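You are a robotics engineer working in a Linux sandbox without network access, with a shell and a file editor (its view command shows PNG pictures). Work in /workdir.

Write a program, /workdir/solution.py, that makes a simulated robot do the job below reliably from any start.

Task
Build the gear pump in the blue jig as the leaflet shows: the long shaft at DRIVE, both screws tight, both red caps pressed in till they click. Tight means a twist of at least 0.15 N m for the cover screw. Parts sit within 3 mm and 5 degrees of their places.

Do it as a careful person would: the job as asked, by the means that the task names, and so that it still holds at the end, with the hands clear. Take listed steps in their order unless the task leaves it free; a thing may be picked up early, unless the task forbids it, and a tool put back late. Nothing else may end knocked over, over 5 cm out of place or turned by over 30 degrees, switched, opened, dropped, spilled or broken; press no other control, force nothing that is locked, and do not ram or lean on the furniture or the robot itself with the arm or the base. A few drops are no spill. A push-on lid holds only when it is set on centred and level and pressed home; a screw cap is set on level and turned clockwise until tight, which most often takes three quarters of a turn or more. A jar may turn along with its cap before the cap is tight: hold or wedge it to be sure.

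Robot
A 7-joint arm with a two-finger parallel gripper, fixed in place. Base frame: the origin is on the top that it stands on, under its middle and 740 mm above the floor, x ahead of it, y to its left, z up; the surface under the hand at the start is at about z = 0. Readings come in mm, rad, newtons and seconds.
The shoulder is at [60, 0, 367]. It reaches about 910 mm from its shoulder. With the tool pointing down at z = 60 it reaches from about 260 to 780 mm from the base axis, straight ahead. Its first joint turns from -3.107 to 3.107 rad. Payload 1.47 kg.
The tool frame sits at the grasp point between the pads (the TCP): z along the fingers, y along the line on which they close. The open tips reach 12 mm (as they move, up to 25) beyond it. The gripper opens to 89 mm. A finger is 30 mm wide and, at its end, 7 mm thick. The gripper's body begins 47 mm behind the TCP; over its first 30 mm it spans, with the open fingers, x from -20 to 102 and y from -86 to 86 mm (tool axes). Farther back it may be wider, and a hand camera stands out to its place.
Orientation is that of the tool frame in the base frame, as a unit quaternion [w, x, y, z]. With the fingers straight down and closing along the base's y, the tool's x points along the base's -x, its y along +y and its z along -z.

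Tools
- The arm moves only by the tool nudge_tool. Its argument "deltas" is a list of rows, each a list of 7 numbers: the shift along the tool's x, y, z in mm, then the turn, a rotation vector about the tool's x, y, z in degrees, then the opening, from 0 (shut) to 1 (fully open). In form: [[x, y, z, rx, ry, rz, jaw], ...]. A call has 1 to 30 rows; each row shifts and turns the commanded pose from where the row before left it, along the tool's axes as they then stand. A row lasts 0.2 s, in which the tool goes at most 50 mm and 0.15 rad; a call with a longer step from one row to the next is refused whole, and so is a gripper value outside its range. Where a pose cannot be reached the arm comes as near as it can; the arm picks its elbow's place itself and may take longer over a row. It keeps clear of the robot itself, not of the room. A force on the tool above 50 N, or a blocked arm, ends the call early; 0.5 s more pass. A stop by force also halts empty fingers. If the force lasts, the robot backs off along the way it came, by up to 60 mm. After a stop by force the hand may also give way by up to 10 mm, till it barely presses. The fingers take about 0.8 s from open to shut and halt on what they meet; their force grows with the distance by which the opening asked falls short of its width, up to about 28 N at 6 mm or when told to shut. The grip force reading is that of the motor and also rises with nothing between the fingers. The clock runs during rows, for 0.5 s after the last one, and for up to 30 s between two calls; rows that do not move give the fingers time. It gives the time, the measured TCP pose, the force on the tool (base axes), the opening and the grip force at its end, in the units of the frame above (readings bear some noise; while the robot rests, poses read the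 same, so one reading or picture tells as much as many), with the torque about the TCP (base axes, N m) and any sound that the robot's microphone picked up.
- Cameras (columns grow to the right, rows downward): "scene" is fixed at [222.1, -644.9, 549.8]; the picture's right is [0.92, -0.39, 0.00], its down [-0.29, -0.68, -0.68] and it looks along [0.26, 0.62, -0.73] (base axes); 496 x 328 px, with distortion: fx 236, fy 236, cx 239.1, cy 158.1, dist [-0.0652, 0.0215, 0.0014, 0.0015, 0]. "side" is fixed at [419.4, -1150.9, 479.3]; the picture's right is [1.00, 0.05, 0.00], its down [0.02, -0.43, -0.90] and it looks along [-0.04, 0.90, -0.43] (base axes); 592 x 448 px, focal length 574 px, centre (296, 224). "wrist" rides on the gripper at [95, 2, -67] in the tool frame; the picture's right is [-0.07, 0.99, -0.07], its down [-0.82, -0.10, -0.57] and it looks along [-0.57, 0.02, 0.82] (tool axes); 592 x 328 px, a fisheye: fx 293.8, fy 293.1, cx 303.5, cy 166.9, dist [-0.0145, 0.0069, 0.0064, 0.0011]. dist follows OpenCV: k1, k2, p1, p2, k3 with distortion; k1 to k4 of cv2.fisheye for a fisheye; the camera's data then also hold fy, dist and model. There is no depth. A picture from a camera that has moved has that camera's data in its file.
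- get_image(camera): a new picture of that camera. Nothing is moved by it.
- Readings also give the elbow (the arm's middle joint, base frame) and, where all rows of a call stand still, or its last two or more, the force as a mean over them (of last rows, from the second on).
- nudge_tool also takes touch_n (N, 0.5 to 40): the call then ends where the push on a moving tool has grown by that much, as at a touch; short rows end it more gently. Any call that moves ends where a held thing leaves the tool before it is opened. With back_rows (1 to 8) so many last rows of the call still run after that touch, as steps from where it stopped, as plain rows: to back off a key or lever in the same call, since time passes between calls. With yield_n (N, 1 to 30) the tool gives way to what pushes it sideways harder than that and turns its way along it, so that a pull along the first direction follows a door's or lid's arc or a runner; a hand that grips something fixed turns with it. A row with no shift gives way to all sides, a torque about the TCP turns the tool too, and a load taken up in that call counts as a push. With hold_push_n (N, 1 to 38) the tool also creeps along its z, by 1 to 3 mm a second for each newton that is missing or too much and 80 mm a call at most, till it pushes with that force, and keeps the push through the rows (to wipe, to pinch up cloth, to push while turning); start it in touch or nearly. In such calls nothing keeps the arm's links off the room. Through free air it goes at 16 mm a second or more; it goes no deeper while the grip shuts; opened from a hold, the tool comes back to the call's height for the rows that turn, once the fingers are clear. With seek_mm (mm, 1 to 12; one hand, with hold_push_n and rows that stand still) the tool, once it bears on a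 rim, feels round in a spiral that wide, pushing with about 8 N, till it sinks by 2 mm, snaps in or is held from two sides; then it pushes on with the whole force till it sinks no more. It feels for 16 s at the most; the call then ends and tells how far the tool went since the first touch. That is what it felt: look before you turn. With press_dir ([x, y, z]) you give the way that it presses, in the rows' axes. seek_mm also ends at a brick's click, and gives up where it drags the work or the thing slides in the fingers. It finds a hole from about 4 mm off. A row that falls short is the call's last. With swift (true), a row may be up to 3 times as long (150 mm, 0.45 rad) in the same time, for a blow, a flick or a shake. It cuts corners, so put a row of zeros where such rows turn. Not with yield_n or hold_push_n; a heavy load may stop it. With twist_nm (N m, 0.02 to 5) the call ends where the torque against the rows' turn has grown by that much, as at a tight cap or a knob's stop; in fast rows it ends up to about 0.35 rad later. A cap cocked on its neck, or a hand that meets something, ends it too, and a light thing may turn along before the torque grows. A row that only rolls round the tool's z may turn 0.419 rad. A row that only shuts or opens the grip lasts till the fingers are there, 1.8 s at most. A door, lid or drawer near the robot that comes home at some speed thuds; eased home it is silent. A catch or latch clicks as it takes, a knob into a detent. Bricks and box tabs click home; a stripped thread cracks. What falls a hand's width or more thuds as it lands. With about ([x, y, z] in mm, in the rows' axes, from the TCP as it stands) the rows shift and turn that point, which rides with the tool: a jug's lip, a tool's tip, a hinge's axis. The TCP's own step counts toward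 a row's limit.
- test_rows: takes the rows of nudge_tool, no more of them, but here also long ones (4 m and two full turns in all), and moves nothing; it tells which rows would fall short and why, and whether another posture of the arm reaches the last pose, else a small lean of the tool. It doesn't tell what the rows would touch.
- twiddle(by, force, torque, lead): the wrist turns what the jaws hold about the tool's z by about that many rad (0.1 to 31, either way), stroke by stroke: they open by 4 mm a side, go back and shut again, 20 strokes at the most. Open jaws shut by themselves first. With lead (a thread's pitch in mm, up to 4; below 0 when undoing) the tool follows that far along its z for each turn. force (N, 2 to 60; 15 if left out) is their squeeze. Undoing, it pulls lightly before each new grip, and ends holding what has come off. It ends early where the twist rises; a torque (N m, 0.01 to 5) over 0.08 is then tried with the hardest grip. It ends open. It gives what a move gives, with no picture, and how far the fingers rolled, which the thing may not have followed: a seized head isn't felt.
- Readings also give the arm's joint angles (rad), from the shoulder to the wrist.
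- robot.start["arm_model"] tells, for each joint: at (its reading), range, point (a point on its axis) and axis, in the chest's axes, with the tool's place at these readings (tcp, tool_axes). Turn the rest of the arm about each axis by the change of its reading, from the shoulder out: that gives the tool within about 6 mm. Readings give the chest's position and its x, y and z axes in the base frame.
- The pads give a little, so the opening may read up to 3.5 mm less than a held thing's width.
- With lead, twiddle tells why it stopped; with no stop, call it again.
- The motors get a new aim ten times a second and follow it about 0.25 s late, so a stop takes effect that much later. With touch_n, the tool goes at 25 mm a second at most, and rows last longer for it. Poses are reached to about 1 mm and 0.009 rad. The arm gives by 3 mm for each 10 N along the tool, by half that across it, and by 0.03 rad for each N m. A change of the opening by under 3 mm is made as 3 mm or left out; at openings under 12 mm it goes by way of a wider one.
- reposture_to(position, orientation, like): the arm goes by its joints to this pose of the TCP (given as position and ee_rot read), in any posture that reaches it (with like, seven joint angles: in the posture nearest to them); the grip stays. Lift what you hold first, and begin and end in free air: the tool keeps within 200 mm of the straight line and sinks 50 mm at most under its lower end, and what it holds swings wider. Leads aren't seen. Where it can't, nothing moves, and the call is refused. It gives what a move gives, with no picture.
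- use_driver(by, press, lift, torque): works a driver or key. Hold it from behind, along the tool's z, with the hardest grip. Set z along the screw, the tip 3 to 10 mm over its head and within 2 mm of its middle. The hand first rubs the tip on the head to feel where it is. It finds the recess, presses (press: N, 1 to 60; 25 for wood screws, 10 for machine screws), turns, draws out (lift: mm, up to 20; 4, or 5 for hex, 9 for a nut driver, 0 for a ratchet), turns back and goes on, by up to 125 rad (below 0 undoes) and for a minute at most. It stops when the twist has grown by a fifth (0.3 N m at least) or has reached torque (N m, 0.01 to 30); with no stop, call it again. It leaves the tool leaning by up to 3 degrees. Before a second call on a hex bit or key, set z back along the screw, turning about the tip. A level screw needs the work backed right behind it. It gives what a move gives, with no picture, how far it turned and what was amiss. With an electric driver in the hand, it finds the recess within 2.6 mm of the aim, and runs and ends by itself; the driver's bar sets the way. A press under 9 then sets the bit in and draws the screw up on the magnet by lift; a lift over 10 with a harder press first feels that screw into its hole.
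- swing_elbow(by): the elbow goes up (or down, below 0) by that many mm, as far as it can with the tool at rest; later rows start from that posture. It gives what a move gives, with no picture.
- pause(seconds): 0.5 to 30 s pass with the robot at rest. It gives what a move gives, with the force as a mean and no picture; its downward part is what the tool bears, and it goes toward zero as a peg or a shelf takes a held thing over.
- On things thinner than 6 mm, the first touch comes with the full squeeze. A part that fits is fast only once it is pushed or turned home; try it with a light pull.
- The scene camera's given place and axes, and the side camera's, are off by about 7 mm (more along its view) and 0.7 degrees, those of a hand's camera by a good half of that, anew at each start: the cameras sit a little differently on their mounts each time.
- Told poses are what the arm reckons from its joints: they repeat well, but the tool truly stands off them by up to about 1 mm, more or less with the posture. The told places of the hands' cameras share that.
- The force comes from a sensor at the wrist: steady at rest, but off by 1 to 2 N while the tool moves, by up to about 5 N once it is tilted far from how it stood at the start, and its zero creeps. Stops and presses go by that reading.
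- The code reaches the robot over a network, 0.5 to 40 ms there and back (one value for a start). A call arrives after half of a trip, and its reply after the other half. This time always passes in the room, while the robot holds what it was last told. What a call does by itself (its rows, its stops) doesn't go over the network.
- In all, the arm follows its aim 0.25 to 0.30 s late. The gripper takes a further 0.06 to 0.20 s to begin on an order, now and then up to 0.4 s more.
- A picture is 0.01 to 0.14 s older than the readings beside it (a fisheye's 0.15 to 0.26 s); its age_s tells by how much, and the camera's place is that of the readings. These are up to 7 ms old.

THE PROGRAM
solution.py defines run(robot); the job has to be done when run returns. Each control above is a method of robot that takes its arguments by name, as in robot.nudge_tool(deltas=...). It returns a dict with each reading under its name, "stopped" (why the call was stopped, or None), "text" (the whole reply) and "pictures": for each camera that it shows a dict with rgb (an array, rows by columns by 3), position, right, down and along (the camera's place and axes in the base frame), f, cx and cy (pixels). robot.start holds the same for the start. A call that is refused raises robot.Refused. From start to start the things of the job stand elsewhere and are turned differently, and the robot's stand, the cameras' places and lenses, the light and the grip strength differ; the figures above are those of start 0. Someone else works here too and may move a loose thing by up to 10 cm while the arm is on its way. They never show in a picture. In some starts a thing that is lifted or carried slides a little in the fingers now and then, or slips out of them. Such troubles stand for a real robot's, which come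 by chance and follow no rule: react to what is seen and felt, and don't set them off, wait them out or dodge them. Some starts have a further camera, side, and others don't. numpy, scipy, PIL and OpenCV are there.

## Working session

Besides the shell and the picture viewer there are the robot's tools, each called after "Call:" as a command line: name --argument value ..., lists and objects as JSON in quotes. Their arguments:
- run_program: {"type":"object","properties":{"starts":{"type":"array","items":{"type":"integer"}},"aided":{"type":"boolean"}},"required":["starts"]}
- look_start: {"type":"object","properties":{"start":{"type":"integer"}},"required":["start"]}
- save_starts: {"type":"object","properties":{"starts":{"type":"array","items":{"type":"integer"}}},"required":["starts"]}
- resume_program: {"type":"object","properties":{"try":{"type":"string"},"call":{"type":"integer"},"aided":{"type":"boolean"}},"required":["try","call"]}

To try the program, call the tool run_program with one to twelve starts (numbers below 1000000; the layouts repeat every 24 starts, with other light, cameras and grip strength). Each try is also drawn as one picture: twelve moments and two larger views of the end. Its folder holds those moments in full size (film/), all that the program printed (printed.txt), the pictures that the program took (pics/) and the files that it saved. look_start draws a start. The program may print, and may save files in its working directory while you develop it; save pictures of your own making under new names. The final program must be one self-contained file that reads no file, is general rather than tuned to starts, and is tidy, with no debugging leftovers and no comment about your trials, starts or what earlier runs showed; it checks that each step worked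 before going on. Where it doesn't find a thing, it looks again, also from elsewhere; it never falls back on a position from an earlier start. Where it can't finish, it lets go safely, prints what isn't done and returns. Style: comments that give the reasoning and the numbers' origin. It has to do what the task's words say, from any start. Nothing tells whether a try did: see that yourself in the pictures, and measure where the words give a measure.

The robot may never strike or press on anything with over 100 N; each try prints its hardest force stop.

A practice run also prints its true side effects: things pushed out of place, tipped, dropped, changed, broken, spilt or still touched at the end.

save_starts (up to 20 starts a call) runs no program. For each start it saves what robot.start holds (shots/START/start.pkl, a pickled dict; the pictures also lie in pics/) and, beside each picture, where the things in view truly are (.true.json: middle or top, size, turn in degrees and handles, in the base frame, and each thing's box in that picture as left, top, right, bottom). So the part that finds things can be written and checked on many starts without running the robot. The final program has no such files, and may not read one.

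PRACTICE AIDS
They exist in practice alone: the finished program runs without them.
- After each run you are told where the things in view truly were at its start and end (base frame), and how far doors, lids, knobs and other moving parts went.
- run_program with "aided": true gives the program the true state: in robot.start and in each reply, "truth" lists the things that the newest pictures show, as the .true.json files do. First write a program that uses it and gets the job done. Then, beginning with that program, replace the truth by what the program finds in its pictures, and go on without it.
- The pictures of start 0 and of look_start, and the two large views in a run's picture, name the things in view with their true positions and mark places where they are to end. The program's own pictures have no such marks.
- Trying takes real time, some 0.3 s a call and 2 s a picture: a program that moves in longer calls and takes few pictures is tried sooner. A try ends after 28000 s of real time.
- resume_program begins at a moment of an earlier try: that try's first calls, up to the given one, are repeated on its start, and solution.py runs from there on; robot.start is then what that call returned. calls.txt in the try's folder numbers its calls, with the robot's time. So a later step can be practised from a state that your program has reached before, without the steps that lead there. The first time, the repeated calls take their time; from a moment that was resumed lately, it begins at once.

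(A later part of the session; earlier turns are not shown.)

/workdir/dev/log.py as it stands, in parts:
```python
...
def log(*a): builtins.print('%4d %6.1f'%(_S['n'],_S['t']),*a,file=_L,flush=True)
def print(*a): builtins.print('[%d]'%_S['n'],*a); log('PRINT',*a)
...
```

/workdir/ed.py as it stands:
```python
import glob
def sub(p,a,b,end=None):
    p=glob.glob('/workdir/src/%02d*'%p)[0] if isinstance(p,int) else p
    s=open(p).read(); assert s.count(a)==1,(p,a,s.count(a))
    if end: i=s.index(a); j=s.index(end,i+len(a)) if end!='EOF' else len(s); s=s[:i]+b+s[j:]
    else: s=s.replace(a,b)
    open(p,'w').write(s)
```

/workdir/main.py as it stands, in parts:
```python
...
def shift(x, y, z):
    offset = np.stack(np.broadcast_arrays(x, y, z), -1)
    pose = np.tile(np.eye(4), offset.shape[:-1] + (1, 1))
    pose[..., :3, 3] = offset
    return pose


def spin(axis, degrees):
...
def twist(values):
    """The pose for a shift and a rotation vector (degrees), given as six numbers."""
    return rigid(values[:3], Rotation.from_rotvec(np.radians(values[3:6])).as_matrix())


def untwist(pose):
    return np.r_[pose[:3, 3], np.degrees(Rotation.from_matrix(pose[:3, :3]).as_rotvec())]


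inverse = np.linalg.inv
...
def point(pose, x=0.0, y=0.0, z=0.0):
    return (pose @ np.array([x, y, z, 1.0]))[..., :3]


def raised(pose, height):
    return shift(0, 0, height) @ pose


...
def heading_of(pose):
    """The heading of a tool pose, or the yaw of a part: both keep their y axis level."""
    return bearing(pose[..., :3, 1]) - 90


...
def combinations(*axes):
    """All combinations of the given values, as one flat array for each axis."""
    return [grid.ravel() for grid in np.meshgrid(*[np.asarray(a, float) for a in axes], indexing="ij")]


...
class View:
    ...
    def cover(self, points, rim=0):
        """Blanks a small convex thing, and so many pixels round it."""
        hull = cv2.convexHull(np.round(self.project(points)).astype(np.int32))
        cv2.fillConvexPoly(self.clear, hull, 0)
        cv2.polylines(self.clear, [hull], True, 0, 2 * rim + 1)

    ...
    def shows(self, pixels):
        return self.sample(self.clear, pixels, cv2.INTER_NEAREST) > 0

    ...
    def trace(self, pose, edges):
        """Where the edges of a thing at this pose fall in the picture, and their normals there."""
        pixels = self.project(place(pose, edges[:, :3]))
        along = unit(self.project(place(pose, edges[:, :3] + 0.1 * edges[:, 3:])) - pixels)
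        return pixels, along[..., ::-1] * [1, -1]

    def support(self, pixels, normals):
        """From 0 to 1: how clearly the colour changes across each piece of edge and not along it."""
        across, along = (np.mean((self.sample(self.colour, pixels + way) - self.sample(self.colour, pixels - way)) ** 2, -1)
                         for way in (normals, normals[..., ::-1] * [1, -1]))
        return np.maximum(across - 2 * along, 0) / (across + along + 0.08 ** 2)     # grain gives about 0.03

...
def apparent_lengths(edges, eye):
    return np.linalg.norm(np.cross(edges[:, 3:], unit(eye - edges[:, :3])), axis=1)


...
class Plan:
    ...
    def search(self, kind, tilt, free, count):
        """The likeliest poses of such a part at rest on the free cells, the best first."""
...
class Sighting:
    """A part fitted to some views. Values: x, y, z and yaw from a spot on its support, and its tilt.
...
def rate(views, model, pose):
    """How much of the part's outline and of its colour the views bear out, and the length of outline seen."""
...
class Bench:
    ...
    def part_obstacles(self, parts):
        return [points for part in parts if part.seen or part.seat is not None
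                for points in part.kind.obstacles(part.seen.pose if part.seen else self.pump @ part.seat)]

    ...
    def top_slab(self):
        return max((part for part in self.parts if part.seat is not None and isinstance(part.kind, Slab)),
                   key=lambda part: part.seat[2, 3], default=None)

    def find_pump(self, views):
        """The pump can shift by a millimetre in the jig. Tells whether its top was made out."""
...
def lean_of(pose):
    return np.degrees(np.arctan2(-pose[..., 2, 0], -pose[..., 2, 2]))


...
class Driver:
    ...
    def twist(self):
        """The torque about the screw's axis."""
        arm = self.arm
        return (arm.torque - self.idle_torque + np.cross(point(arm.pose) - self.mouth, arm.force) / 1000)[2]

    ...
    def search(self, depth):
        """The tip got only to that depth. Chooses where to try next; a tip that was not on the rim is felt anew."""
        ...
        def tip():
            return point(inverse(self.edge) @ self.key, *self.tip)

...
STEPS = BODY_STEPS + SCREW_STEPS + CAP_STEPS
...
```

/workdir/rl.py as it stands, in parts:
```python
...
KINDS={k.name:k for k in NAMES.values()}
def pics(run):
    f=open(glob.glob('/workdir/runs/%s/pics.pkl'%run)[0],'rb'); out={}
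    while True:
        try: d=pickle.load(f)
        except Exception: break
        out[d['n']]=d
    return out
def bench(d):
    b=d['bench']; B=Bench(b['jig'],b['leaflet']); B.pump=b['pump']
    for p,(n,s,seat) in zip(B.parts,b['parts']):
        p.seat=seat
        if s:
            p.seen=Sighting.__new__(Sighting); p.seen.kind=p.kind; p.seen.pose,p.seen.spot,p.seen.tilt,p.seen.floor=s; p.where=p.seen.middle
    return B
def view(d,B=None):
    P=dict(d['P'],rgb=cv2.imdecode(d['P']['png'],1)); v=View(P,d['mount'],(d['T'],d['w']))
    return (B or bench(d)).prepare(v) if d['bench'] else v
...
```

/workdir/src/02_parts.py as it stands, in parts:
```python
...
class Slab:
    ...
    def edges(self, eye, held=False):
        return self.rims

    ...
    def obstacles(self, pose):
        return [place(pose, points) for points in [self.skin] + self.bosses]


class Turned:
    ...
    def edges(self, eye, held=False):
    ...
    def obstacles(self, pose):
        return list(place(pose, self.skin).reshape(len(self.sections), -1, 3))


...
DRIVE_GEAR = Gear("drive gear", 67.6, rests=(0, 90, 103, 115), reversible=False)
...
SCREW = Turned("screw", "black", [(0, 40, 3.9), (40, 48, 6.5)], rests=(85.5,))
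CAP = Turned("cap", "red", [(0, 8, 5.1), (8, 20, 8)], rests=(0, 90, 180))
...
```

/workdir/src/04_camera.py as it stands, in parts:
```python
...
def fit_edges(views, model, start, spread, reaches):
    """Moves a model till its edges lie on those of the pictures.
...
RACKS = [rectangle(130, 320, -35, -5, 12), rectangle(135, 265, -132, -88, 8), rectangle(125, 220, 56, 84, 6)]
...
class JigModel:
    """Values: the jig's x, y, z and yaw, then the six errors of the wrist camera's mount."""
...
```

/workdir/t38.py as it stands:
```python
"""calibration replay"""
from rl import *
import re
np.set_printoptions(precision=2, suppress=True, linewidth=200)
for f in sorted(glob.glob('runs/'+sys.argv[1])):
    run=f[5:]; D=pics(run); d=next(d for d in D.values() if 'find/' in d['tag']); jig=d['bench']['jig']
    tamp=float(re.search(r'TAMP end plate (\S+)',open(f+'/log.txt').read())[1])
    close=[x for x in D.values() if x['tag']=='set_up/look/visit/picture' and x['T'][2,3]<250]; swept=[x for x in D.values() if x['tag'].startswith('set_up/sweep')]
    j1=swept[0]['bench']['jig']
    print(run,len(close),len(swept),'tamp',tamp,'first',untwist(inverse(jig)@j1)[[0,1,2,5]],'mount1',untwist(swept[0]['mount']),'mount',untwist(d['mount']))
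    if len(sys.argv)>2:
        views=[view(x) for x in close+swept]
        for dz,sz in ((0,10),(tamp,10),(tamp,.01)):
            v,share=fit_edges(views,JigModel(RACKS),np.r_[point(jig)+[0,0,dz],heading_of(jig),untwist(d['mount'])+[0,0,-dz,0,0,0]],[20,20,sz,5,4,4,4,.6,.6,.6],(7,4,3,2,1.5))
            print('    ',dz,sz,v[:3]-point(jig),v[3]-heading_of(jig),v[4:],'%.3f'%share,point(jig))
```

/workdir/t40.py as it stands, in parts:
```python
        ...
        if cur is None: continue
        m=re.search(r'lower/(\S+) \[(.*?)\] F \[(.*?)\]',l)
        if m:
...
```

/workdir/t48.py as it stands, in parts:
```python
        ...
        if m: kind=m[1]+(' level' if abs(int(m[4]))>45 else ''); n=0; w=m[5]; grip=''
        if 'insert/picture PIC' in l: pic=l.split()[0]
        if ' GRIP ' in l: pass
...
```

```bash
cd /workdir && python3 t38.py '040_start4[1-4]' 1; cat src/04_camera.py | sed -n 1,200p
```

```text
040_start41 5 13 tamp 0.0 first [-0.01  0.03  0.   -0.44] mount1 [ 2.4   4.18  1.62  0.27 -0.18 -0.15] mount [ 2.2   4.3   1.58  0.3  -0.05 -0.56]
     0 10 [ 0. -0.  0.] 0.0002806927806560111 [ 2.19  4.31  1.57  0.3  -0.05 -0.56] 0.948 [ 463.98 -288.82    2.39]
     0.0 10 [ 0. -0.  0.] 0.0002806927806560111 [ 2.19  4.31  1.57  0.3  -0.05 -0.56] 0.948 [ 463.98 -288.82    2.39]
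     0.0 0.01 [ 0.01 -0.   -0.  ] -0.0007158482895519569 [ 2.19  4.31  1.57  0.3  -0.04 -0.56] 0.949 [ 463.98 -288.82    2.39]
040_start42 5 12 tamp -2.6 first [ 0.01  0.18  0.27 -0.95] mount1 [ 2.69  2.78  2.04 -0.37 -0.13  0.79] mount [ 3.25  4.14  2.07  0.06 -0.14 -0.2 ]
     0 10 [-0.    0.01 -0.02] -8.502729231452122e-05 [ 3.24  4.15  2.08  0.06 -0.14 -0.2 ] 0.899 [ 347.88 -263.21    6.43]
     -2.6 10 [-0.    0.01  0.  ] -0.0007403970286290473 [ 3.26  4.15  2.06  0.06 -0.14 -0.2 ] 0.902 [ 347.88 -263.21    6.43]
     -2.6 0.01 [0.   0.01 0.  ] 0.00025539139276276046 [ 3.23  4.15  2.06  0.06 -0.14 -0.21] 0.898 [ 347.88 -263.21    6.43]
040_start43 5 13 tamp -0.5 first [ 0.04  0.08 -0.3   0.43] mount1 [-0.73 -0.91  2.6   0.12 -0.03 -0.38] mount [-0.3  -0.39  2.51  0.24 -0.2  -0.03]
     0 10 [-0. -0. -0.] 0.0007109578301793817 [-0.3  -0.4   2.52  0.24 -0.2  -0.03] 0.948 [ 250.06 -290.42    9.97]
     -0.5 10 [ 0.    0.   -0.01] 0.00045448743574638684 [-0.3  -0.39  2.52  0.24 -0.2  -0.03] 0.948 [ 250.06 -290.42    9.97]
     -0.5 0.01 [ 0.03 -0.   -0.49] -0.005719781005986135 [-0.3  -0.7   2.97  0.21 -0.2  -0.02] 0.942 [ 250.06 -290.42    9.97]
040_start44 5 12 tamp -0.9 first [-0.14  0.12 -0.3   0.38] mount1 [-3.44 -3.58 -3.85 -0.2  -0.12 -0.53] mount [-3.75 -2.78 -3.49  0.05 -0.08 -0.18]
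     0 10 [ 0. -0. -0.] 0.0003430036337803699 [-3.74 -2.78 -3.49  0.05 -0.08 -0.18] 0.972 [ 329.24 -286.46    5.41]
     -0.9 10 [ 0. -0.  0.] 0.0004051326214664641 [-3.75 -2.77 -3.5   0.05 -0.08 -0.18] 0.971 [ 329.24 -286.46    5.41]
     -0.9 0.01 [ 0.01 -0.   -0.02] -0.00044213619485589106 [-3.75 -2.77 -3.49  0.05 -0.08 -0.18] 0.972 [ 329.24 -286.46    5.41]
# ---------------------------------------------------------------------------------------------
# Pictures
# ---------------------------------------------------------------------------------------------

def ramp(values, low, high):
    return np.clip((values - low) / (high - low), 0, 1)


class View:
    """A picture with its camera. Colours are kept as logarithms: light then only adds to them."""

    def __init__(self, picture, mount=np.eye(4), hand=None):
        self.picture = picture
        axes = np.array([picture["right"], picture["down"], picture["along"]]).T
        self.told = rigid(picture["position"], axes)
        self.pose = self.told @ mount
        # The 6 keeps the grain in black areas from turning into large steps.
        self.colour = np.log(cv2.GaussianBlur(picture["rgb"].astype(np.float32), (0, 0), 0.6) + 6)
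        self.clear = np.zeros(self.colour.shape[:2], np.uint8)
        self.clear[3:-3, 3:-3] = 1
        self.top_colour, self.materials = None, {}
        if hand is not None:
            self.mask_hand(*hand)

    def mask_hand(self, tool, opening):
        """Blanks the fingers and their links, with room for the error of the camera's mount."""
        inner, tip = opening / 2, tip_reach(opening)
        slack = 1.0 if np.abs(self.pose - self.told).max() > 1e-6 else 5.0
        for side in (-1, 1):
            for outer, near, far in ((7, 0, 15), (13, 14, 40), (20, 33, 55), (45, 50, 75)):
                corners = block((-16 - slack, 16 + slack), (inner - slack, inner + outer + slack),
                                (tip - far, tip - near + slack), 100) * [1, side, 1]
                self.cover(place(tool, corners))

    def cover(self, points, rim=0):
        """Blanks a small convex thing, and so many pixels round it."""
        hull = cv2.convexHull(np.round(self.project(points)).astype(np.int32))
        cv2.fillConvexPoly(self.clear, hull, 0)
        cv2.polylines(self.clear, [hull], True, 0, 2 * rim + 1)

    def blank(self, corners):
        """Blanks a flat polygon, as far as it lies ahead; its sides are curved in the picture."""
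        rim = sides(corners, 0, 5)[:, :3]
        rim = rim[(rim - self.eye) @ self.pose[:3, 2] > 0]
        if len(rim):
            cv2.fillPoly(self.clear, [np.round(self.project(rim)).astype(np.int32)], 0)

    def strike_out(self, edges):
        """Blanks a narrow band along these edges."""
        ends = self.project(edges[:, None, :3] + [[-0.5], [0.5]] * edges[:, None, 3:])
        cv2.polylines(self.clear, list(np.round(ends[(np.abs(ends) < 1000).all((1, 2))]).astype(np.int32)), False, 0, 4)

    def copy(self):
        twin = copy.copy(self)
        twin.clear = self.clear.copy()
        return twin

    def learn_materials(self, top_points):
        """Maps from 0 to 255 of how well each pixel fits each material, given points of the bench top.

        Colours are taken relative to that top's, which cancels the light and the camera's cast.
        """
        pixels = self.project(top_points)
        samples = self.sample(self.colour, pixels)[self.shows(pixels)]
        self.top_colour = np.median(samples if len(samples) > 5 else self.colour[self.clear > 0], 0)
        red, green, blue = cv2.split(cv2.GaussianBlur(self.colour, (0, 0), 0.7) - self.top_colour)
        warm, yellow = red - green, green - blue
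        grey = ramp(np.hypot(warm - 0.09, yellow + 0.05), 0.4, 0.2)
        # The top is a little green even in shadow, and bare steel is not.
        steel = grey * ramp(0.6 * warm - 0.4 * yellow, 0.005, 0.06)
        maps = {
            "red": ramp(warm, 0.35, 0.9),
            "yellow": ramp(yellow, 0.3, 0.6),
            "brass": ramp(warm + yellow, 0.15, 0.4) * ramp(warm, 0.9, 0.6) * ramp(warm, -0.05, 0.1),
            "green": ramp(-warm, 0.1, 0.25) * ramp(yellow, -0.05, 0.08),
            "black": grey * ramp(green, -0.3, -0.9),
            "grey": grey,
            "steel": steel,
            "bright": steel * ramp(green, -0.7, -0.3)}
        self.materials = {name: np.round(255 * image).astype(np.uint8) for name, image in maps.items()}

    def tinted(self, material):
        """This view with the material's map as a fourth colour, to bring out the outline of such a part."""
        twin = copy.copy(self)
        tint = np.float32(0.3 / 255) * self.materials[material]
        if material == "yellow":        # strong enough to outweigh the edges between the handle's facets
            _, green, blue = cv2.split(np.exp(self.colour - self.top_colour))
            tint = np.log(1 + 4 * np.maximum(green - blue, 0))
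        twin.colour = np.dstack([self.colour, self.top_colour.mean() + tint])
        return twin

    @property
    def eye(self):
        return point(self.pose)

    def project(self, points, pose=None):
        pose = self.pose if pose is None else pose
        x, y, z = np.moveaxis((points - pose[:3, 3]) @ pose[:3, :3], -1, 0)
        lens = self.picture
        off_axis = np.arctan2(np.hypot(x, y), z)
        if lens.get("model") == "fisheye":
            bent = off_axis * np.polyval([*lens["dist"][::-1], 1], off_axis ** 2)
            u, v = np.array([x, y]) * bent / (np.hypot(x, y) + 1e-9)
        else:
            k1, k2, p1, p2, k3 = lens["dist"] if lens.get("dist") is not None else np.zeros(5)
            x, y = np.array([x, y]) / np.maximum(z, 1)
            r2 = x * x + y * y
            radial = np.polyval([k3, k2, k1, 1], r2)
            u = x * radial + 2 * p1 * x * y + p2 * (r2 + 2 * x * x)
            v = y * radial + p1 * (r2 + 2 * y * y) + 2 * p2 * x * y
        pixels = np.stack([lens["cx"] + lens["f"] * u, lens["cy"] + lens.get("fy", lens["f"]) * v], -1)
        # Beyond 1.05 rad the fisheye's corners are black and the other lens models fold back.
        return np.where(off_axis[..., None] < 1.05, pixels, pixels * 0 + 5000 * unit(np.stack([u, v], -1)))

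    @staticmethod
    def sample(image, pixels, method=cv2.INTER_LINEAR):
        # cv2.remap takes maps of under 32767 rows, so the pixels go in as rows of 512.
        flat = pixels.reshape(-1, 2).astype(np.float32)
        padded = np.vstack([flat, np.zeros((512 - len(flat) % 512, 2), np.float32)]).reshape(-1, 512, 2)
        values = cv2.remap(image, padded, None, method, borderMode=cv2.BORDER_REPLICATE)
        return values.reshape(-1, *image.shape[2:])[:len(flat)].reshape(pixels.shape[:-1] + image.shape[2:])

    def shows(self, pixels):
        return self.sample(self.clear, pixels, cv2.INTER_NEAREST) > 0

    def plan(self, images, frame, xs, ys):
        """The images as seen from straight above, on the plane z = 0 of the frame, and what of it is in view."""
        strips = np.array_split(np.stack(np.meshgrid(xs, ys, [0]), -1)[:, :, 0], 8)
        pixels = np.concatenate([self.project(place(frame, strip)).astype(np.float32) for strip in strips])
        return [self.sample(image, pixels) for image in images] + [self.shows(pixels)]

    def trace(self, pose, edges):
        """Where the edges of a thing at this pose fall in the picture, and their normals there."""
        pixels = self.project(place(pose, edges[:, :3]))
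        along = unit(self.project(place(pose, edges[:, :3] + 0.1 * edges[:, 3:])) - pixels)
        return pixels, along[..., ::-1] * [1, -1]

    def support(self, pixels, normals):
        """From 0 to 1: how clearly the colour changes across each piece of edge and not along it."""
        across, along = (np.mean((self.sample(self.colour, pixels + way) - self.sample(self.colour, pixels - way)) ** 2, -1)
                         for way in (normals, normals[..., ::-1] * [1, -1]))
        return np.maximum(across - 2 * along, 0) / (across + along + 0.08 ** 2)     # grain gives about 0.03

    def find_edges(self, pixels, normals, reach):
        """The strongest step of colour near each pixel, along its normal, and a weight for it."""
        offsets = np.arange(-reach - 1, reach + 1.01, 0.25)
        lines = pixels[:, None] + offsets[:, None] * normals[:, None]
        sideways = (normals[:, ::-1] * [1, -1])[:, None]
        # Blur is symmetric in plain brightness, so the step is located there.
        profile = sum(np.exp(self.sample(self.colour, lines + k * sideways, cv2.INTER_CUBIC)) for k in (-0.7, 0, 0.7))
        steps = np.linalg.norm(profile[:, 4:] - profile[:, :-4], axis=2)
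        contrast = steps / np.linalg.norm(profile[:, 2:-2], axis=2)
        offsets = offsets[2:-2]
        peaks = (steps[:, 1:-1] >= steps[:, 2:]) & (steps[:, 1:-1] >= steps[:, :-2])
        merit = (contrast * np.exp(-0.5 * (offsets / reach) ** 2))[:, 1:-1] * peaks
        rows, best = np.arange(len(pixels)), merit.argmax(1) + 1
        before, at, after = (steps[rows, best + k] for k in (-1, 0, 1))
        offset = offsets[best] + 0.125 * np.clip((before - after) / (before - 2 * at + after - 1e-6), -1, 1)
        found = pixels + offset[:, None] * normals
        return found, np.clip(contrast[rows, best] / 0.12, 0, 1) * peaks.any(1) * self.shows(found)


def apparent_lengths(edges, eye):
    return np.linalg.norm(np.cross(edges[:, 3:], unit(eye - edges[:, :3])), axis=1)


def fit_edges(views, model, start, spread, reaches):
    """Moves a model till its edges lie on those of the pictures.

    model.poses(values, view) gives the thing's pose and the camera's, model.edges(pose, view) the
    edges that can be seen. The spread says how far each value is expected to be from its start.
    Returns the values and the share of the edges that were found within a pixel.
    """
    values = start = np.array(start, float)
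    for reach in reaches:
        matches = []
        for view in views:
            pose, view.pose = model.poses(values, view)
            edges = model.edges(pose, view)
            pixels, normals = view.trace(pose, edges)
            seen = view.shows(pixels) & (apparent_lengths(edges, point(inverse(pose), *view.eye)) > 0.8)
            if seen.any():
                matches.append((view, edges[seen, :3], normals[seen],
                                *view.find_edges(pixels[seen], normals[seen], reach)))
        if not matches:
            return values, 0.0
        weights = np.concatenate([match[-1] for match in matches])

        def misses(trial):
            rows = []
            for view, points, normals, found, _ in matches:
                pose, camera = model.poses(trial, view)
                rows.append(((view.project(place(pose, points), camera) - found) * normals).sum(1))
            return np.concatenate(rows)

        values = least_squares(lambda trial: np.r_[misses(trial) * weights, 0.3 * (trial - start) / spread],
                               values, loss="cauchy", f_scale=max(0.4, reach / 4), max_nfev=12).x
    return values, float(np.mean(weights * (np.abs(misses(values)) < 1)))
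```

```bash
cd /workdir && sed -n 200,240p src/04_camera.py; cat > t49.py <<'EOF'
"""calibration replay with lens parameters"""
from rl import *
import re
np.set_printoptions(precision=2, suppress=True, linewidth=200)
class M(JigModel):
    def poses(self,values,view):
        if not hasattr(view,'p0'): view.p0=view.picture
        P=view.p0; e=values[10:]
        view.picture=dict(P,f=P['f']*(1+e[0]/100),fy=P['fy']*(1+e[0]/100+e[1]/100),cx=P['cx']+e[2],cy=P['cy']+e[3],dist=list(np.add(P['dist'],[e[4]/100,0,0,0])))
        return JigModel.poses(self,values[:10],view)
for run in sys.argv[1:]:
    D=pics(run); d=next(d for d in D.values() if 'find/' in d['tag']); jig=d['bench']['jig']
    tamp=float(re.search(r'TAMP end plate (\S+)',open('runs/'+run+'/log.txt').read())[1])
    xs=[x for x in D.values() if x['tag']=='set_up/look/visit/picture' and x['T'][2,3]<250 or x['tag'].startswith('set_up/sweep')]
    for sp in (1e-4,1):
        views=[view(x) for x in xs]
        if sp<1: v,share=fit_edges(views,JigModel(RACKS),np.r_[point(jig),heading_of(jig),untwist(d['mount'])],[20,20,10,5,4,4,4,.6,.6,.6],(2,1.5))
        else: v,share=fit_edges(views,M(RACKS),np.r_[point(jig),heading_of(jig),untwist(d['mount']),0,0,0,0,0],[20,20,10,5,4,4,4,.6,.6,.6,1,.5,3,3,1],(4,3,2,1.5))
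        print(run,'tamp',tamp,v[:3]-point(jig),v[4:10],v[10:],'%.3f'%share,flush=True)
EOF
./par t49.py 040_start42 040_start44 040_start41 040_start43 040_start38 040_start49
```

```text
# ---------------------------------------------------------------------------------------------
# The jig
# ---------------------------------------------------------------------------------------------
# Its frame sits in the middle of its top, with the DRIVE mark on the -y side.

JIG_THICKNESS = 10
JIG_OUTLINE = rectangle(-75, 75, -45, 45)
JIG_STOPS = ([rectangle(47, 56, -16, 16, 10) * [x, 1, 1] for x in (-1, 1)]
             + [rectangle(26, 42, 28, 36, 10) * [x, y, 1] for x in (-1, 1) for y in (-1, 1)])
DRIVE_MARK = np.array([[DRIVE_X - 5.5, -36.3, 0], [DRIVE_X + 5.5, -36.3, 0], [DRIVE_X, -28.8, 0]])

# The racks are bolted down with the jig: their tops, and for each kind of part its holes as
# (x, y, bottom, top).
RACKS = [rectangle(130, 320, -35, -5, 12), rectangle(135, 265, -132, -88, 8), rectangle(125, 220, 56, 84, 6)]
KEY_HOLDER = rectangle(282, 338, 55, 95, 40)
KEY_HANDLE = rectangle(272, 348, 64, 86, 111)
GEAR_HOLES = [(170, -110, -4, 8), (230, -110, -4, 8)]
RACK_HOLES = {DOWEL: [(159, -20, -6, 12), (203, -20, -6, 12)], SCREW: [(247, -20, -6, 12), (291, -20, -6, 12)],
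              CAP: [(150, 70, -2, 6), (195, 70, -2, 6)], DRIVE_GEAR: GEAR_HOLES, IDLER_GEAR: GEAR_HOLES,
              KEY: [(310, 75, -6, 40)]}


class JigModel:
    """Values: the jig's x, y, z and yaw, then the six errors of the wrist camera's mount."""
    MARKS = np.vstack([sides(DRIVE_MARK, 1, 2)]
                      + [loop(circle(x, y, 0, 4.25, 16)) for x in (-66, 66) for y in (-36, 36)])

    def __init__(self, racks):
        # The racks' rims are chamfered.
        self.rims = np.vstack([sides(JIG_OUTLINE, 4, 6)] + [sides(corners - [0, 0, 1.2], 6, 6) for corners in racks])

    @staticmethod
    def poses(values, view):
        return shift(*values[:3]) @ spin("z", values[3]), view.told @ twist(values[4:])

    def edges(self, pose, view):
        """On a block's near sides its top meets a flank of the same colour, which gives no clean edge."""
        rays = unit(point(inverse(pose), *view.eye) - self.rims[:, :3])
        return np.vstack([self.rims[(np.cross(self.rims[:, 3:], rays)[:, 2] > 0) & (rays[:, 2] > 0.5)], self.MARKS])

040_start42 tamp -2.6 [0.   0.   0.02] [ 3.25  4.16  2.04  0.06 -0.14 -0.2 ] [] 0.901
Traceback (most recent call last):
  File "/workdir/t49.py", line 18, in <module>
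    else: v,share=fit_edges(views,M(RACKS),np.r_[point(jig),heading_of(jig),untwist(d['mount']),0,0,0,0,0],[20,20,10,5,4,4,4,.6,.6,.6,1,.5,3,3,1],(4,3,2,1.5))
                  ~~~~~~~~~^^^^^^^^^^^^^^^^^^^^^^^^^^^^^^^^^^^^^^^^^^^^^^^^^^^^^^^^^^^^^^^^^^^^^^^^^^^^^^^^^^^^^^^^^^^^^^^^^^^^^^^^^^^^^^^^^^^^^^^^^^^^^^^^^^^
  File "/workdir/main.py", line 898, in fit_edges
    pose, view.pose = model.poses(values, view)
                      ~~~~~~~~~~~^^^^^^^^^^^^^^
  File "/workdir/t49.py", line 10, in poses
    return JigModel.poses(self,values[:10],view)
           ~~~~~~~~~~~~~~^^^^^^^^^^^^^^^^^^^^^^^
TypeError: JigModel.poses() takes 2 positional arguments but 3 were given
040_start44 tamp -0.9 [-0.   -0.01  0.01] [-3.74 -2.77 -3.51  0.05 -0.08 -0.18] [] 0.972
Traceback (most recent call last):
  File "/workdir/t49.py", line 18, in <module>
    else: v,share=fit_edges(views,M(RACKS),np.r_[point(jig),heading_of(jig),untwist(d['mount']),0,0,0,0,0],[20,20,10,5,4,4,4,.6,.6,.6,1,.5,3,3,1],(4,3,2,1.5))
                  ~~~~~~~~~^^^^^^^^^^^^^^^^^^^^^^^^^^^^^^^^^^^^^^^^^^^^^^^^^^^^^^^^^^^^^^^^^^^^^^^^^^^^^^^^^^^^^^^^^^^^^^^^^^^^^^^^^^^^^^^^^^^^^^^^^^^^^^^^^^^
  File "/workdir/main.py", line 898, in fit_edges
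    pose, view.pose = model.poses(values, view)
                      ~~~~~~~~~~~^^^^^^^^^^^^^^
  File "/workdir/t49.py", line 10, in poses
    return JigModel.poses(self,values[:10],view)
           ~~~~~~~~~~~~~~^^^^^^^^^^^^^^^^^^^^^^^
TypeError: JigModel.poses() takes 2 positional arguments but 3 were given
```

```bash
cd /workdir && sed -i 's/JigModel.poses(self,values/JigModel.poses(values/' t49.py; ./par t49.py 040_start42 040_start44 040_start41 040_start43 040_start38 040_start49
```

```text
040_start42 tamp -2.6 [0.   0.   0.02] [ 3.25  4.16  2.04  0.06 -0.14 -0.2 ] [] 0.901
040_start42 tamp -2.6 [0.   0.02 0.14] [ 3.36  4.24  2.44  0.08 -0.16 -0.21] [-0.23  0.07  0.01 -0.05  0.1 ] 0.902
040_start41 tamp 0.0 [ 0. -0. -0.] [ 2.2   4.3   1.57  0.3  -0.05 -0.56] [] 0.948
040_start41 tamp 0.0 [ 0.01  0.   -0.01] [ 2.22  4.36  1.65  0.28  0.   -0.56] [-0.02 -0.03  0.25  0.14 -0.  ] 0.948
040_start38 tamp 0.6 [0.01 0.   0.01] [-1.73 -1.77  3.22 -0.15  0.03 -0.27] [] 0.897
040_start38 tamp 0.6 [ 0.01 -0.   -0.08] [-1.63 -2.25  2.57  0.04  0.13 -0.29] [ 0.27  0.27  0.61 -1.45 -0.23] 0.892
040_start44 tamp -0.9 [-0.   -0.01  0.01] [-3.74 -2.77 -3.51  0.05 -0.08 -0.18] [] 0.972
040_start44 tamp -0.9 [-0.02  0.06 -0.12] [-3.66 -3.1  -5.45 -0.11 -0.22 -0.18] [ 0.71 -0.04 -0.57  0.32 -0.18] 0.959
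040_start43 tamp -0.5 [-0.    0.   -0.01] [-0.31 -0.4   2.52  0.24 -0.2  -0.03] [] 0.947
040_start43 tamp -0.5 [ 0.01 -0.02  0.07] [-0.5  -0.25  2.77  0.25 -0.33 -0.02] [-0.15 -0.03 -0.85  0.13  0.11] 0.947
040_start49 tamp -0.6 [ 0.   -0.   -0.02] [ 0.42 -1.82  9.67  0.31  0.28 -0.2 ] [] 0.943
040_start49 tamp -0.6 [-0.03 -0.05  0.42] [ 0.36 -0.82 10.04  0.24  0.32 -0.21] [-0.3  -0.3   0.12  1.25  0.19] 0.948
```

```bash
cd /workdir && sed -n '/^class Slab/,/^class Turned/p' src/02_parts.py; cat > t50.py <<'EOF'
"""pump from level views"""
from rl import *
import re
np.set_printoptions(precision=1, suppress=True, linewidth=200)
for run in sys.argv[1:]:
    D=pics(run); L=open('runs/'+run+'/log.txt').read().splitlines()
    for n,d in D.items():
        if not d['tag'].endswith('insert/picture') or d['held'][0] not in('screw','cap','dowel','bush') or lean_of(d['T'])>-45: continue
        B=bench(d); v=view(d,B); K=KINDS[d['held'][0]]; held=d['T']@inverse(d['held'][1][1])
        for pts in K.obstacles(held): v.cover(pts,3)
        sl=B.top_slab(); pose=B.pump@sl.seat
        for pts in B.part_obstacles([p for p in B.parts if p.seat is not None and p.kind in (SCREW,CAP,DRIVE_GEAR)]):
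            if pts[:,2].max()>pose[2,3]+19: v.cover(np.maximum(pts,[-np.inf,-np.inf,pose[2,3]+16]),2)
        eye=point(inverse(pose),*v.eye); e=sl.kind.edges(eye); dx,dy=combinations(*2*[np.arange(-4,4.1,.25)])
        px,nm=v.trace(pose@shift(dx,dy,0),e); ln=apparent_lengths(e,eye)*v.shows(px); sc=(ln*v.support(px,nm)).sum(1)/(ln.sum(1)+5); k=sc.argmax()
        second=sc[np.hypot(dx-dx[k],dy-dy[k])>1.5].max()
        s=Sighting([v],sl.kind,pose@shift(dx[k],dy[k],0),reaches=(2,1.5)); o,c,l=rate([v],s,s.fitted)
        end=next(x for x in L if int(x.split()[0])>n and ('LOWERED' in x or 'hangs' in x)); m=int(end.split()[0]); last=[x for x in L if int(x.split()[0])==m][0]
        tcp=np.array(re.search(r'\[(.*?)\]',last)[1].split(),float); tip=point(inverse(B.pump),*(point(B.jig,*tcp)+point(held)-point(d['T']))); seat=min((st.seat for st in STEPS if st.kind is K),key=lambda p:np.linalg.norm(tip[:2]-p[:2]))
        print(run[2:],n,K.name,'pump',point(inverse(B.jig)@B.pump)[:2],'grid',np.array([dx[k],dy[k]]),'%.2f/%.2f'%(sc[k],second),'fit',untwist(inverse(pose)@s.fitted)[[0,1,2,5]],'o %.2f len %.0f'%(o,l),'went',tip[:2]-seat[:2] if 'LOW' in end else 'X',m-n,flush=True)
EOF
./par t50.py 041_start42 040_start3[89] 040_start4[02469] 2>&1; ./par t50.py $(cd runs; ls -d 040_start3[89] 040_start4[02469])
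```

```text
class Slab:
    """End plate, housing or cover: 92 x 54 with rounded corners. Rings are (x, y, z, radius)."""
    rests = (0,)
    reversible = False
    DOWEL_HOLES = ((-33, -16), (33, 16))
    SCREW_HOLES = ((33, -16), (-33, 16))
    OUTLINE = np.vstack([circle(x, y, 0, 9.5, 16)[np.arange(4 * k, 4 * k + 5) % 16]
                         for k, (x, y) in enumerate([(36.5, 17.5), (-36.5, 17.5), (-36.5, -17.5), (36.5, -17.5)])])

    def __init__(self, name, material, top, rings, period):
        self.name, self.material, self.length, self.period = name, material, top, period
        self.skin = np.vstack([self.OUTLINE, self.OUTLINE + [0, 0, top], block((-36, 36), (-27, 27), (0, 0), 9)])
        rims = [sides(rectangle(-46, 46, -27, 27, top - 0.5), 9, 4)]
        rims += [loop(circle(x, y, top - 0.4, 5.4, 12)) for x, y in self.DOWEL_HOLES]
        rims += [loop(circle(x, y, top - 0.4, 4.6, 12)) for x, y in self.SCREW_HOLES]
        for x, y, z, radius in rings:
            rim = loop(circle(x, y, z - 0.4, radius, int(2.2 * radius)))
            rims.append(rim[rim[:, 0] * x >= 0])        # the housing's two bores run into each other
        self.rims = np.vstack(rims)
        self.bosses = [circle(*ring) for ring in rings if ring[2] > top]
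        self.marks = {material: np.vstack([rectangle(-20, 20, -22, 22, top), circle(0, 0, top, 38, 2)])}

    def edges(self, eye, held=False):
        return self.rims

    def swatches(self, eye):
        return self.marks

    def yaws(self, tilt):
        return np.arange(0, self.period, 4.0)

    def resting(self, tilt):
        return np.eye(4)

    def obstacles(self, pose):
        return [place(pose, points) for points in [self.skin] + self.bosses]


class Turned:
1_start42 589 screw pump [-0.8 -1.1] grid [ 1.2 -2.8] 0.80/0.73 fit [ 1.8 -3.1 -0.   0.3] o 0.84 len 69 went [0. 0.] 5
1_start42 628 screw pump [-1.8 -1.8] grid [-1.  3.] 0.77/0.49 fit [-1.1  2.9 -0.  -0.1] o 0.96 len 21 went X 56
1_start42 721 screw pump [-1.8 -1.8] grid [-1.2  1.8] 0.80/0.70 fit [-1.   1.7 -0.  -1. ] o 0.95 len 35 went [-5.8  1.9] 67
1_start42 833 screw pump [-0.8 -1. ] grid [-2.   1.8] 0.71/0.59 fit [-0.8  2.8 -0.   2.2] o 0.65 len 21 went [-0.9  0.7] 41
1_start42 1454 cap pump [-1.7  0.3] grid [ 1.2 -4. ] 0.78/0.53 fit [ 1.  -4.6 -0.   0.7] o 0.86 len 62 went [0.  0.3] 3
Traceback (most recent call last):
  File "/workdir/t50.py", line 6, in <module>
    D=pics(run); L=open('runs/'+run+'/log.txt').read().splitlines()
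                   ~~~~^^^^^^^^^^^^^^^^^^^^^^^^
FileNotFoundError: [Errno 2] No such file or directory: 'runs/040_start4[02469]/log.txt'
Traceback (most recent call last):
  File "/workdir/t50.py", line 6, in <module>
    D=pics(run); L=open('runs/'+run+'/log.txt').read().splitlines()
                   ~~~~^^^^^^^^^^^^^^^^^^^^^^^^
FileNotFoundError: [Errno 2] No such file or directory: 'runs/040_start3[89]/log.txt'
0_start38 565 screw pump [-0.1  0.1] grid [0.5 1.2] 0.86/0.75 fit [ 0.2  0.9  0.  -0.1] o 0.93 len 61 went [ 0.2 -0.8] 4
0_start38 694 screw pump [0.4 0.5] grid [ 0.5 -1.5] 0.84/0.78 fit [-0.2 -1.2  0.   0.4] o 0.83 len 37 went [-1.1  0.9] 21
0_start38 1099 cap pump [ 0.4 -0. ] grid [-1.  -0.5] 0.88/0.70 fit [-1.4 -0.1  0.  -1. ] o 0.93 len 65 went [-0.7  0.5] 9
0_start38 1144 cap pump [0.2 0.4] grid [-0.5  1.2] 0.87/0.78 fit [ 0.1  1.2 -0.   0.3] o 0.90 len 62 went [ 0.4 -0.6] 7
0_start40 688 screw pump [-0.5 -0.3] grid [1.2 0. ] 0.86/0.74 fit [ 1.1  0.1 -0.1  0.2] o 0.91 len 111 went [0.2 0.1] 5
0_start40 726 screw pump [-0.3 -0.1] grid [ 0.  -0.8] 0.86/0.79 fit [ 0.2 -0.2 -0.1 -0.2] o 0.84 len 226 went [-0.6  0.6] 3
0_start40 1013 cap pump [-0.3 -0.5] grid [ 0.5 -0.2] 0.86/0.67 fit [ 0.5 -0.1 -0.  -0. ] o 0.96 len 40 went [0.3 0.9] 8
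0_start40 1062 cap pump [-0.7 -0.9] grid [ 0.5 -0.5] 0.81/0.70 fit [ 0.6 -0.6 -0.  -0.9] o 0.88 len 36 went [-0.2  0.2] 5
0_start44 538 screw pump [-1.8 -0.8] grid [ 0.  -0.5] 0.79/0.71 fit [ 0.1  0.  -0.   0.2] o 0.80 len 107 went [ 0.1 -0.7] 6
0_start44 1062 cap pump [-1.  -0.6] grid [1.5 0.5] 0.79/0.69 fit [ 1.4  0.5 -0.   0.1] o 0.85 len 59 went [-0.5 -0.5] 7
0_start44 1105 cap pump [-1.8 -0.6] grid [ 1.2 -1.2] 0.84/0.75 fit [ 1.2 -0.6  0.  -0.5] o 0.95 len 37 went [ 0.7 -0.1] 7
0_start49 527 screw pump [-0.5 -1.8] grid [ 1.2 -0.2] 0.85/0.71 fit [ 1.  -0.2  0.  -0.1] o 0.88 len 128 went [-0.3 -0.3] 6
0_start49 616 screw pump [-0.8 -1.5] grid [0. 0.] 0.81/0.65 fit [-0.3  0.1  0.   0.1] o 0.96 len 26 went [-0.1  1.4] 4
0_start49 927 cap pump [-0.3 -1.2] grid [0.  0.8] 0.83/0.76 fit [0.3 0.  0.  0.5] o 0.74 len 65 went [ 0.5 -0.4] 5
0_start49 1063 cap pump [-1.  -1.2] grid [ 0.8 -0.8] 0.84/0.74 fit [ 0.7 -0.3  0.   0.2] o 0.85 len 62 went [ 1.4 -0.7] 12
0_start39 479 screw pump [-0.5 -0.2] grid [ 1.  -0.8] 0.67/0.62 fit [ 1.2 -0.8 -0.   0.6] o 0.73 len 108 went [-0.5  1.6] 4
0_start39 545 screw pump [-0.7  0. ] grid [-0.8 -0.2] 0.83/0.76 fit [-2.  -3.3 -0.  -5.5] o 0.86 len 27 went [ 0.4 -0.1] 5
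0_start39 835 cap pump [-0.6 -0.3] grid [ 0. -1.] 0.67/0.65 fit [-0.  -1.1 -0.   0.1] o 0.70 len 63 went [-1.  -0.5] 24
0_start39 932 cap pump [-0.1 -0.5] grid [-0.8  0.2] 0.72/0.70 fit [ 0.2 -0.1 -0.  -0. ] o 0.70 len 64 went [-0.2 -0.4] 8
0_start42 913 screw pump [-0.7 -1.5] grid [ 0.8 -2.2] 0.78/0.73 fit [ 1.4 -2.6 -0.   0.4] o 0.84 len 89 went [0.2 0.4] 5
0_start42 956 screw pump [-1.6 -2.1] grid [-0.5  2.2] 0.83/0.71 fit [-0.6  2.6  0.  -0.3] o 0.92 len 33 went [-1.   1.7] 37
0_start46 535 screw pump [ 0.4 -1. ] grid [ 1.  -0.5] 0.83/0.76 fit [ 0.7 -0.5  0.  -0.2] o 0.85 len 154 went [ 0.8 -0.7] 3
0_start46 603 screw pump [ 0.4 -1.6] grid [-0.5 -0.2] 0.72/0.70 fit [-0.7  0.4 -0.   0.3] o 0.72 len 48 went [-0.1 -0.5] 3
0_start46 957 cap pump [-0.8 -1.1] grid [ 1.  -0.5] 0.77/0.69 fit [ 0.6 -0.2 -0.   0.5] o 0.81 len 62 went [ 0.3 -0.2] 3
```

```bash
cd /workdir && cat > /tmp/e.py <<'EOF'
from ed import sub
sub('t50.py',"    for n,d in D.items():\n","""    d=next(d for d in D.values() if 'find/' in d['tag']); jig=d['bench']['jig']; txt='\\n'.join(L)
    lift=float(re.search(r'LIFT (\\S+)',txt)[1]) if 'LIFT' in txt else 0; tamp=0 if lift else float(re.search(r'TAMP end plate (\\S+)',txt)[1])
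    xs=[x for x in D.values() if x['tag']=='set_up/look/visit/picture' and x['T'][2,3]<250 or x['tag'].startswith('set_up/sweep')]
    class M(JigModel):
        def poses(self,v,view): return shift(v[0],v[1],jig[2,3]+tamp)@spin('z',v[3]),view.told@twist(v[4:])
    val,share=fit_edges([view(x) for x in xs],M(RACKS),np.r_[point(jig),heading_of(jig),untwist(d['mount'])],[20,20,10,5,4,4,4,.6,.6,.6],(7,4,3,2,1.5))
    cam=inverse(d['T'])@view(d).told; print(run,lift+tamp,val[:2]-point(jig)[:2],'mount change in tool',cam[:3,:3]@(val[4:7]-point(d['mount'])),(val[7:]-untwist(d['mount'])[3:])*10,'%.2f'%share)
    for d in D.values():
        if d['bench']: d['mount']=twist(val[4:]); d['P']['position']=d['P']['position']-np.array([0,0,lift]); d['bench']['jig']=raised(d['bench']['jig'],tamp); d['bench']['pump']=raised(d['bench']['pump'],tamp)
    for n,d in D.items():
        if 'inspect' in d['tag']: B=bench(d); B.find_pump([view(d,B)]); pump=B.pump
""")
sub('t50.py',"B=bench(d); v=view(d,B); K=","B=bench(d); B.pump=pump; v=view(d,B); K=")
EOF
PYTHONPATH=. python3 /tmp/e.py; ./par t50.py 041_start42 $(cd runs; ls -d 040_start3[89] 040_start4[02469])
```

```text
041_start42 -2.4 [0.1 0.1] mount change in tool [-0.2  0.4  2.5] [-1.2 -0.7 -0.1] 0.88
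1_start42 589 screw pump [-0.5 -1. ] grid [0.8 0. ] 0.80/0.74 fit [ 0.2 -0.2 -0.   0.1] o 0.79 len 91 went [-0.2 -0.1] 5
1_start42 628 screw pump [-1.6 -2. ] grid [1.5 2. ] 0.74/0.59 fit [ 1.8  1.7 -0.   0.6] o 0.96 len 13 went X 56
1_start42 721 screw pump [-1.6 -2. ] grid [1.5 0.5] 0.81/0.71 fit [2.1 2.1 0.  1.2] o 0.94 len 25 went [-6.   2.1] 67
1_start42 833 screw pump [-0.6 -1.2] grid [1.2 1.5] 0.77/0.75 fit [2.1 1.5 0.  1.6] o 0.82 len 30 went [-1.2  0.9] 41
1_start42 1454 cap pump [-1.5  0.1] grid [ 1.2 -0.5] 0.78/0.63 fit [ 1.2 -0.8 -0.  -1.4] o 0.87 len 40 went [-0.2  0.5] 3
040_start39 -0.4 [0. 0.] mount change in tool [0.  0.  0.4] [-0.3 -0.  -0. ] 0.91
0_start39 479 screw pump [-0.5 -0.3] grid [0.5 0.2] 0.66/0.62 fit [ 0.9 -0.1 -0.   0.5] o 0.73 len 109 went [-0.5  1.6] 4
0_start39 545 screw pump [-0.7 -0. ] grid [ 0.2 -0.8] 0.82/0.77 fit [ 0.  -0.4 -0.   0.1] o 0.87 len 36 went [ 0.3 -0.1] 5
0_start39 835 cap pump [-0.5 -0.3] grid [-0.5  0.8] 0.65/0.65 fit [-0.1  0.  -0.  -0.5] o 0.63 len 55 went [-1.  -0.4] 24
0_start39 932 cap pump [-0.  -0.5] grid [-0.8  0.8] 0.73/0.68 fit [ 0.2  0.6 -0.  -0. ] o 0.71 len 64 went [-0.2 -0.4] 8
040_start42 -2.6 [0.1 0.1] mount change in tool [-0.1  0.3  3. ] [-2.  -0.4  0.2] 0.86
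0_start42 913 screw pump [-0.4 -1.3] grid [-0.2  0.8] 0.81/0.71 fit [-0.4  0.6 -0.   0.3] o 0.83 len 89 went [-0.   0.2] 5
0_start42 956 screw pump [-1.3 -2.3] grid [3.  0.8] 0.82/0.74 fit [ 3.5  3.5 -0.   3.1] o 0.80 len 30 went [-1.3  1.8] 37
040_start46 0.1 [-0.  0.] mount change in tool [-0.  -0.  -0.1] [0.1 0.  0. ] 0.94
0_start46 535 screw pump [ 0.4 -1. ] grid [ 1.2 -0.5] 0.83/0.78 fit [ 0.7 -0.6  0.  -0.1] o 0.85 len 155 went [ 0.8 -0.7] 3
0_start46 603 screw pump [ 0.4 -1.6] grid [-0.8 -0.2] 0.72/0.71 fit [-0.8  0.5 -0.   0.3] o 0.71 len 48 went [-0.1 -0.5] 3
0_start46 957 cap pump [-0.8 -1.1] grid [ 1.2 -0.5] 0.77/0.72 fit [ 0.6 -0.4 -0.   0.5] o 0.80 len 62 went [ 0.3 -0.2] 3
040_start38 0.6 [-0.  0.] mount change in tool [-0.  -0.  -0.7] [ 0.6  0.1 -0.2] 0.90
0_start38 565 screw pump [-0.1  0.2] grid [0.2 0. ] 0.86/0.70 fit [ 0.3 -0.2  0.  -0.1] o 0.93 len 56 went [ 0.2 -1. ] 4
0_start38 694 screw pump [0.3 0.6] grid [-1.5 -1.2] 0.82/0.80 fit [-0.8 -1.  -0.   0.3] o 0.88 len 34 went [-1.   0.9] 21
0_start38 1099 cap pump [ 0.3 -0. ] grid [-0.5  0.2] 0.87/0.68 fit [-0.8  0.5 -0.  -1.1] o 0.93 len 65 went [-0.6  0.5] 9
0_start38 1144 cap pump [0.1 0.3] grid [-0.2  0.5] 0.86/0.77 fit [ 0.1  0.3 -0.   0.4] o 0.89 len 64 went [ 0.5 -0.5] 7
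040_start40 -0.2 [0. 0.] mount change in tool [0.  0.  0.2] [-0.2 -0.   0. ] 0.91
0_start40 688 screw pump [-0.5 -0.3] grid [1.2 0.2] 0.87/0.73 fit [ 1.   0.4 -0.1  0.2] o 0.91 len 113 went [0.2 0.1] 5
0_start40 726 screw pump [-0.3 -0.2] grid [ 0.  -0.8] 0.86/0.77 fit [ 0.1 -0.4 -0.  -0.2] o 0.84 len 226 went [-0.6  0.6] 3
0_start40 1013 cap pump [-0.3 -0.6] grid [ 0.2 -0.2] 0.86/0.68 fit [ 0.3 -0.2 -0.   0. ] o 0.96 len 40 went [0.3 0.9] 8
0_start40 1062 cap pump [-0.7 -0.9] grid [ 0.5 -0.2] 0.82/0.70 fit [ 0.5 -0.3 -0.  -0.8] o 0.88 len 36 went [-0.2  0.2] 5
040_start44 -0.9 [ 0. -0.] mount change in tool [0.  0.  1.1] [-0.7 -0.1  0. ] 0.96
0_start44 538 screw pump [-1.7 -0.9] grid [ 0.8 -1. ] 0.78/0.70 fit [ 1.1 -0.6  0.   0.2] o 0.79 len 109 went [ 0.  -0.7] 6
0_start44 1062 cap pump [-0.9 -0.6] grid [0.5 0. ] 0.80/0.77 fit [ 0.1 -0.  -0.   0. ] o 0.83 len 55 went [-0.6 -0.6] 7
0_start44 1105 cap pump [-1.7 -0.6] grid [1.  0.2] 0.85/0.71 fit [ 1.1  0.8  0.  -0.2] o 0.96 len 34 went [ 0.6 -0. ] 7
040_start49 -0.6 [0. 0.] mount change in tool [-0.1  0.   0.6] [-0.2 -0.   0. ] 0.94
0_start49 527 screw pump [-0.5 -1.8] grid [0.8 0.2] 0.85/0.73 fit [ 0.6  0.5  0.  -0.1] o 0.87 len 130 went [-0.3 -0.3] 6
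0_start49 616 screw pump [-0.8 -1.5] grid [ 0.2 -0.5] 0.81/0.62 fit [ 0.1 -0.9  0.  -0.9] o 0.96 len 26 went [-0.2  1.4] 4
0_start49 927 cap pump [-0.3 -1.2] grid [0.  1.5] 0.83/0.76 fit [ 0.4  1.  -0.   0. ] o 0.76 len 62 went [ 0.5 -0.4] 5
0_start49 1063 cap pump [-1.  -1.2] grid [0.8 0. ] 0.85/0.74 fit [0.7 0.4 0.  0.1] o 0.86 len 63 went [ 1.4 -0.7] 12
```

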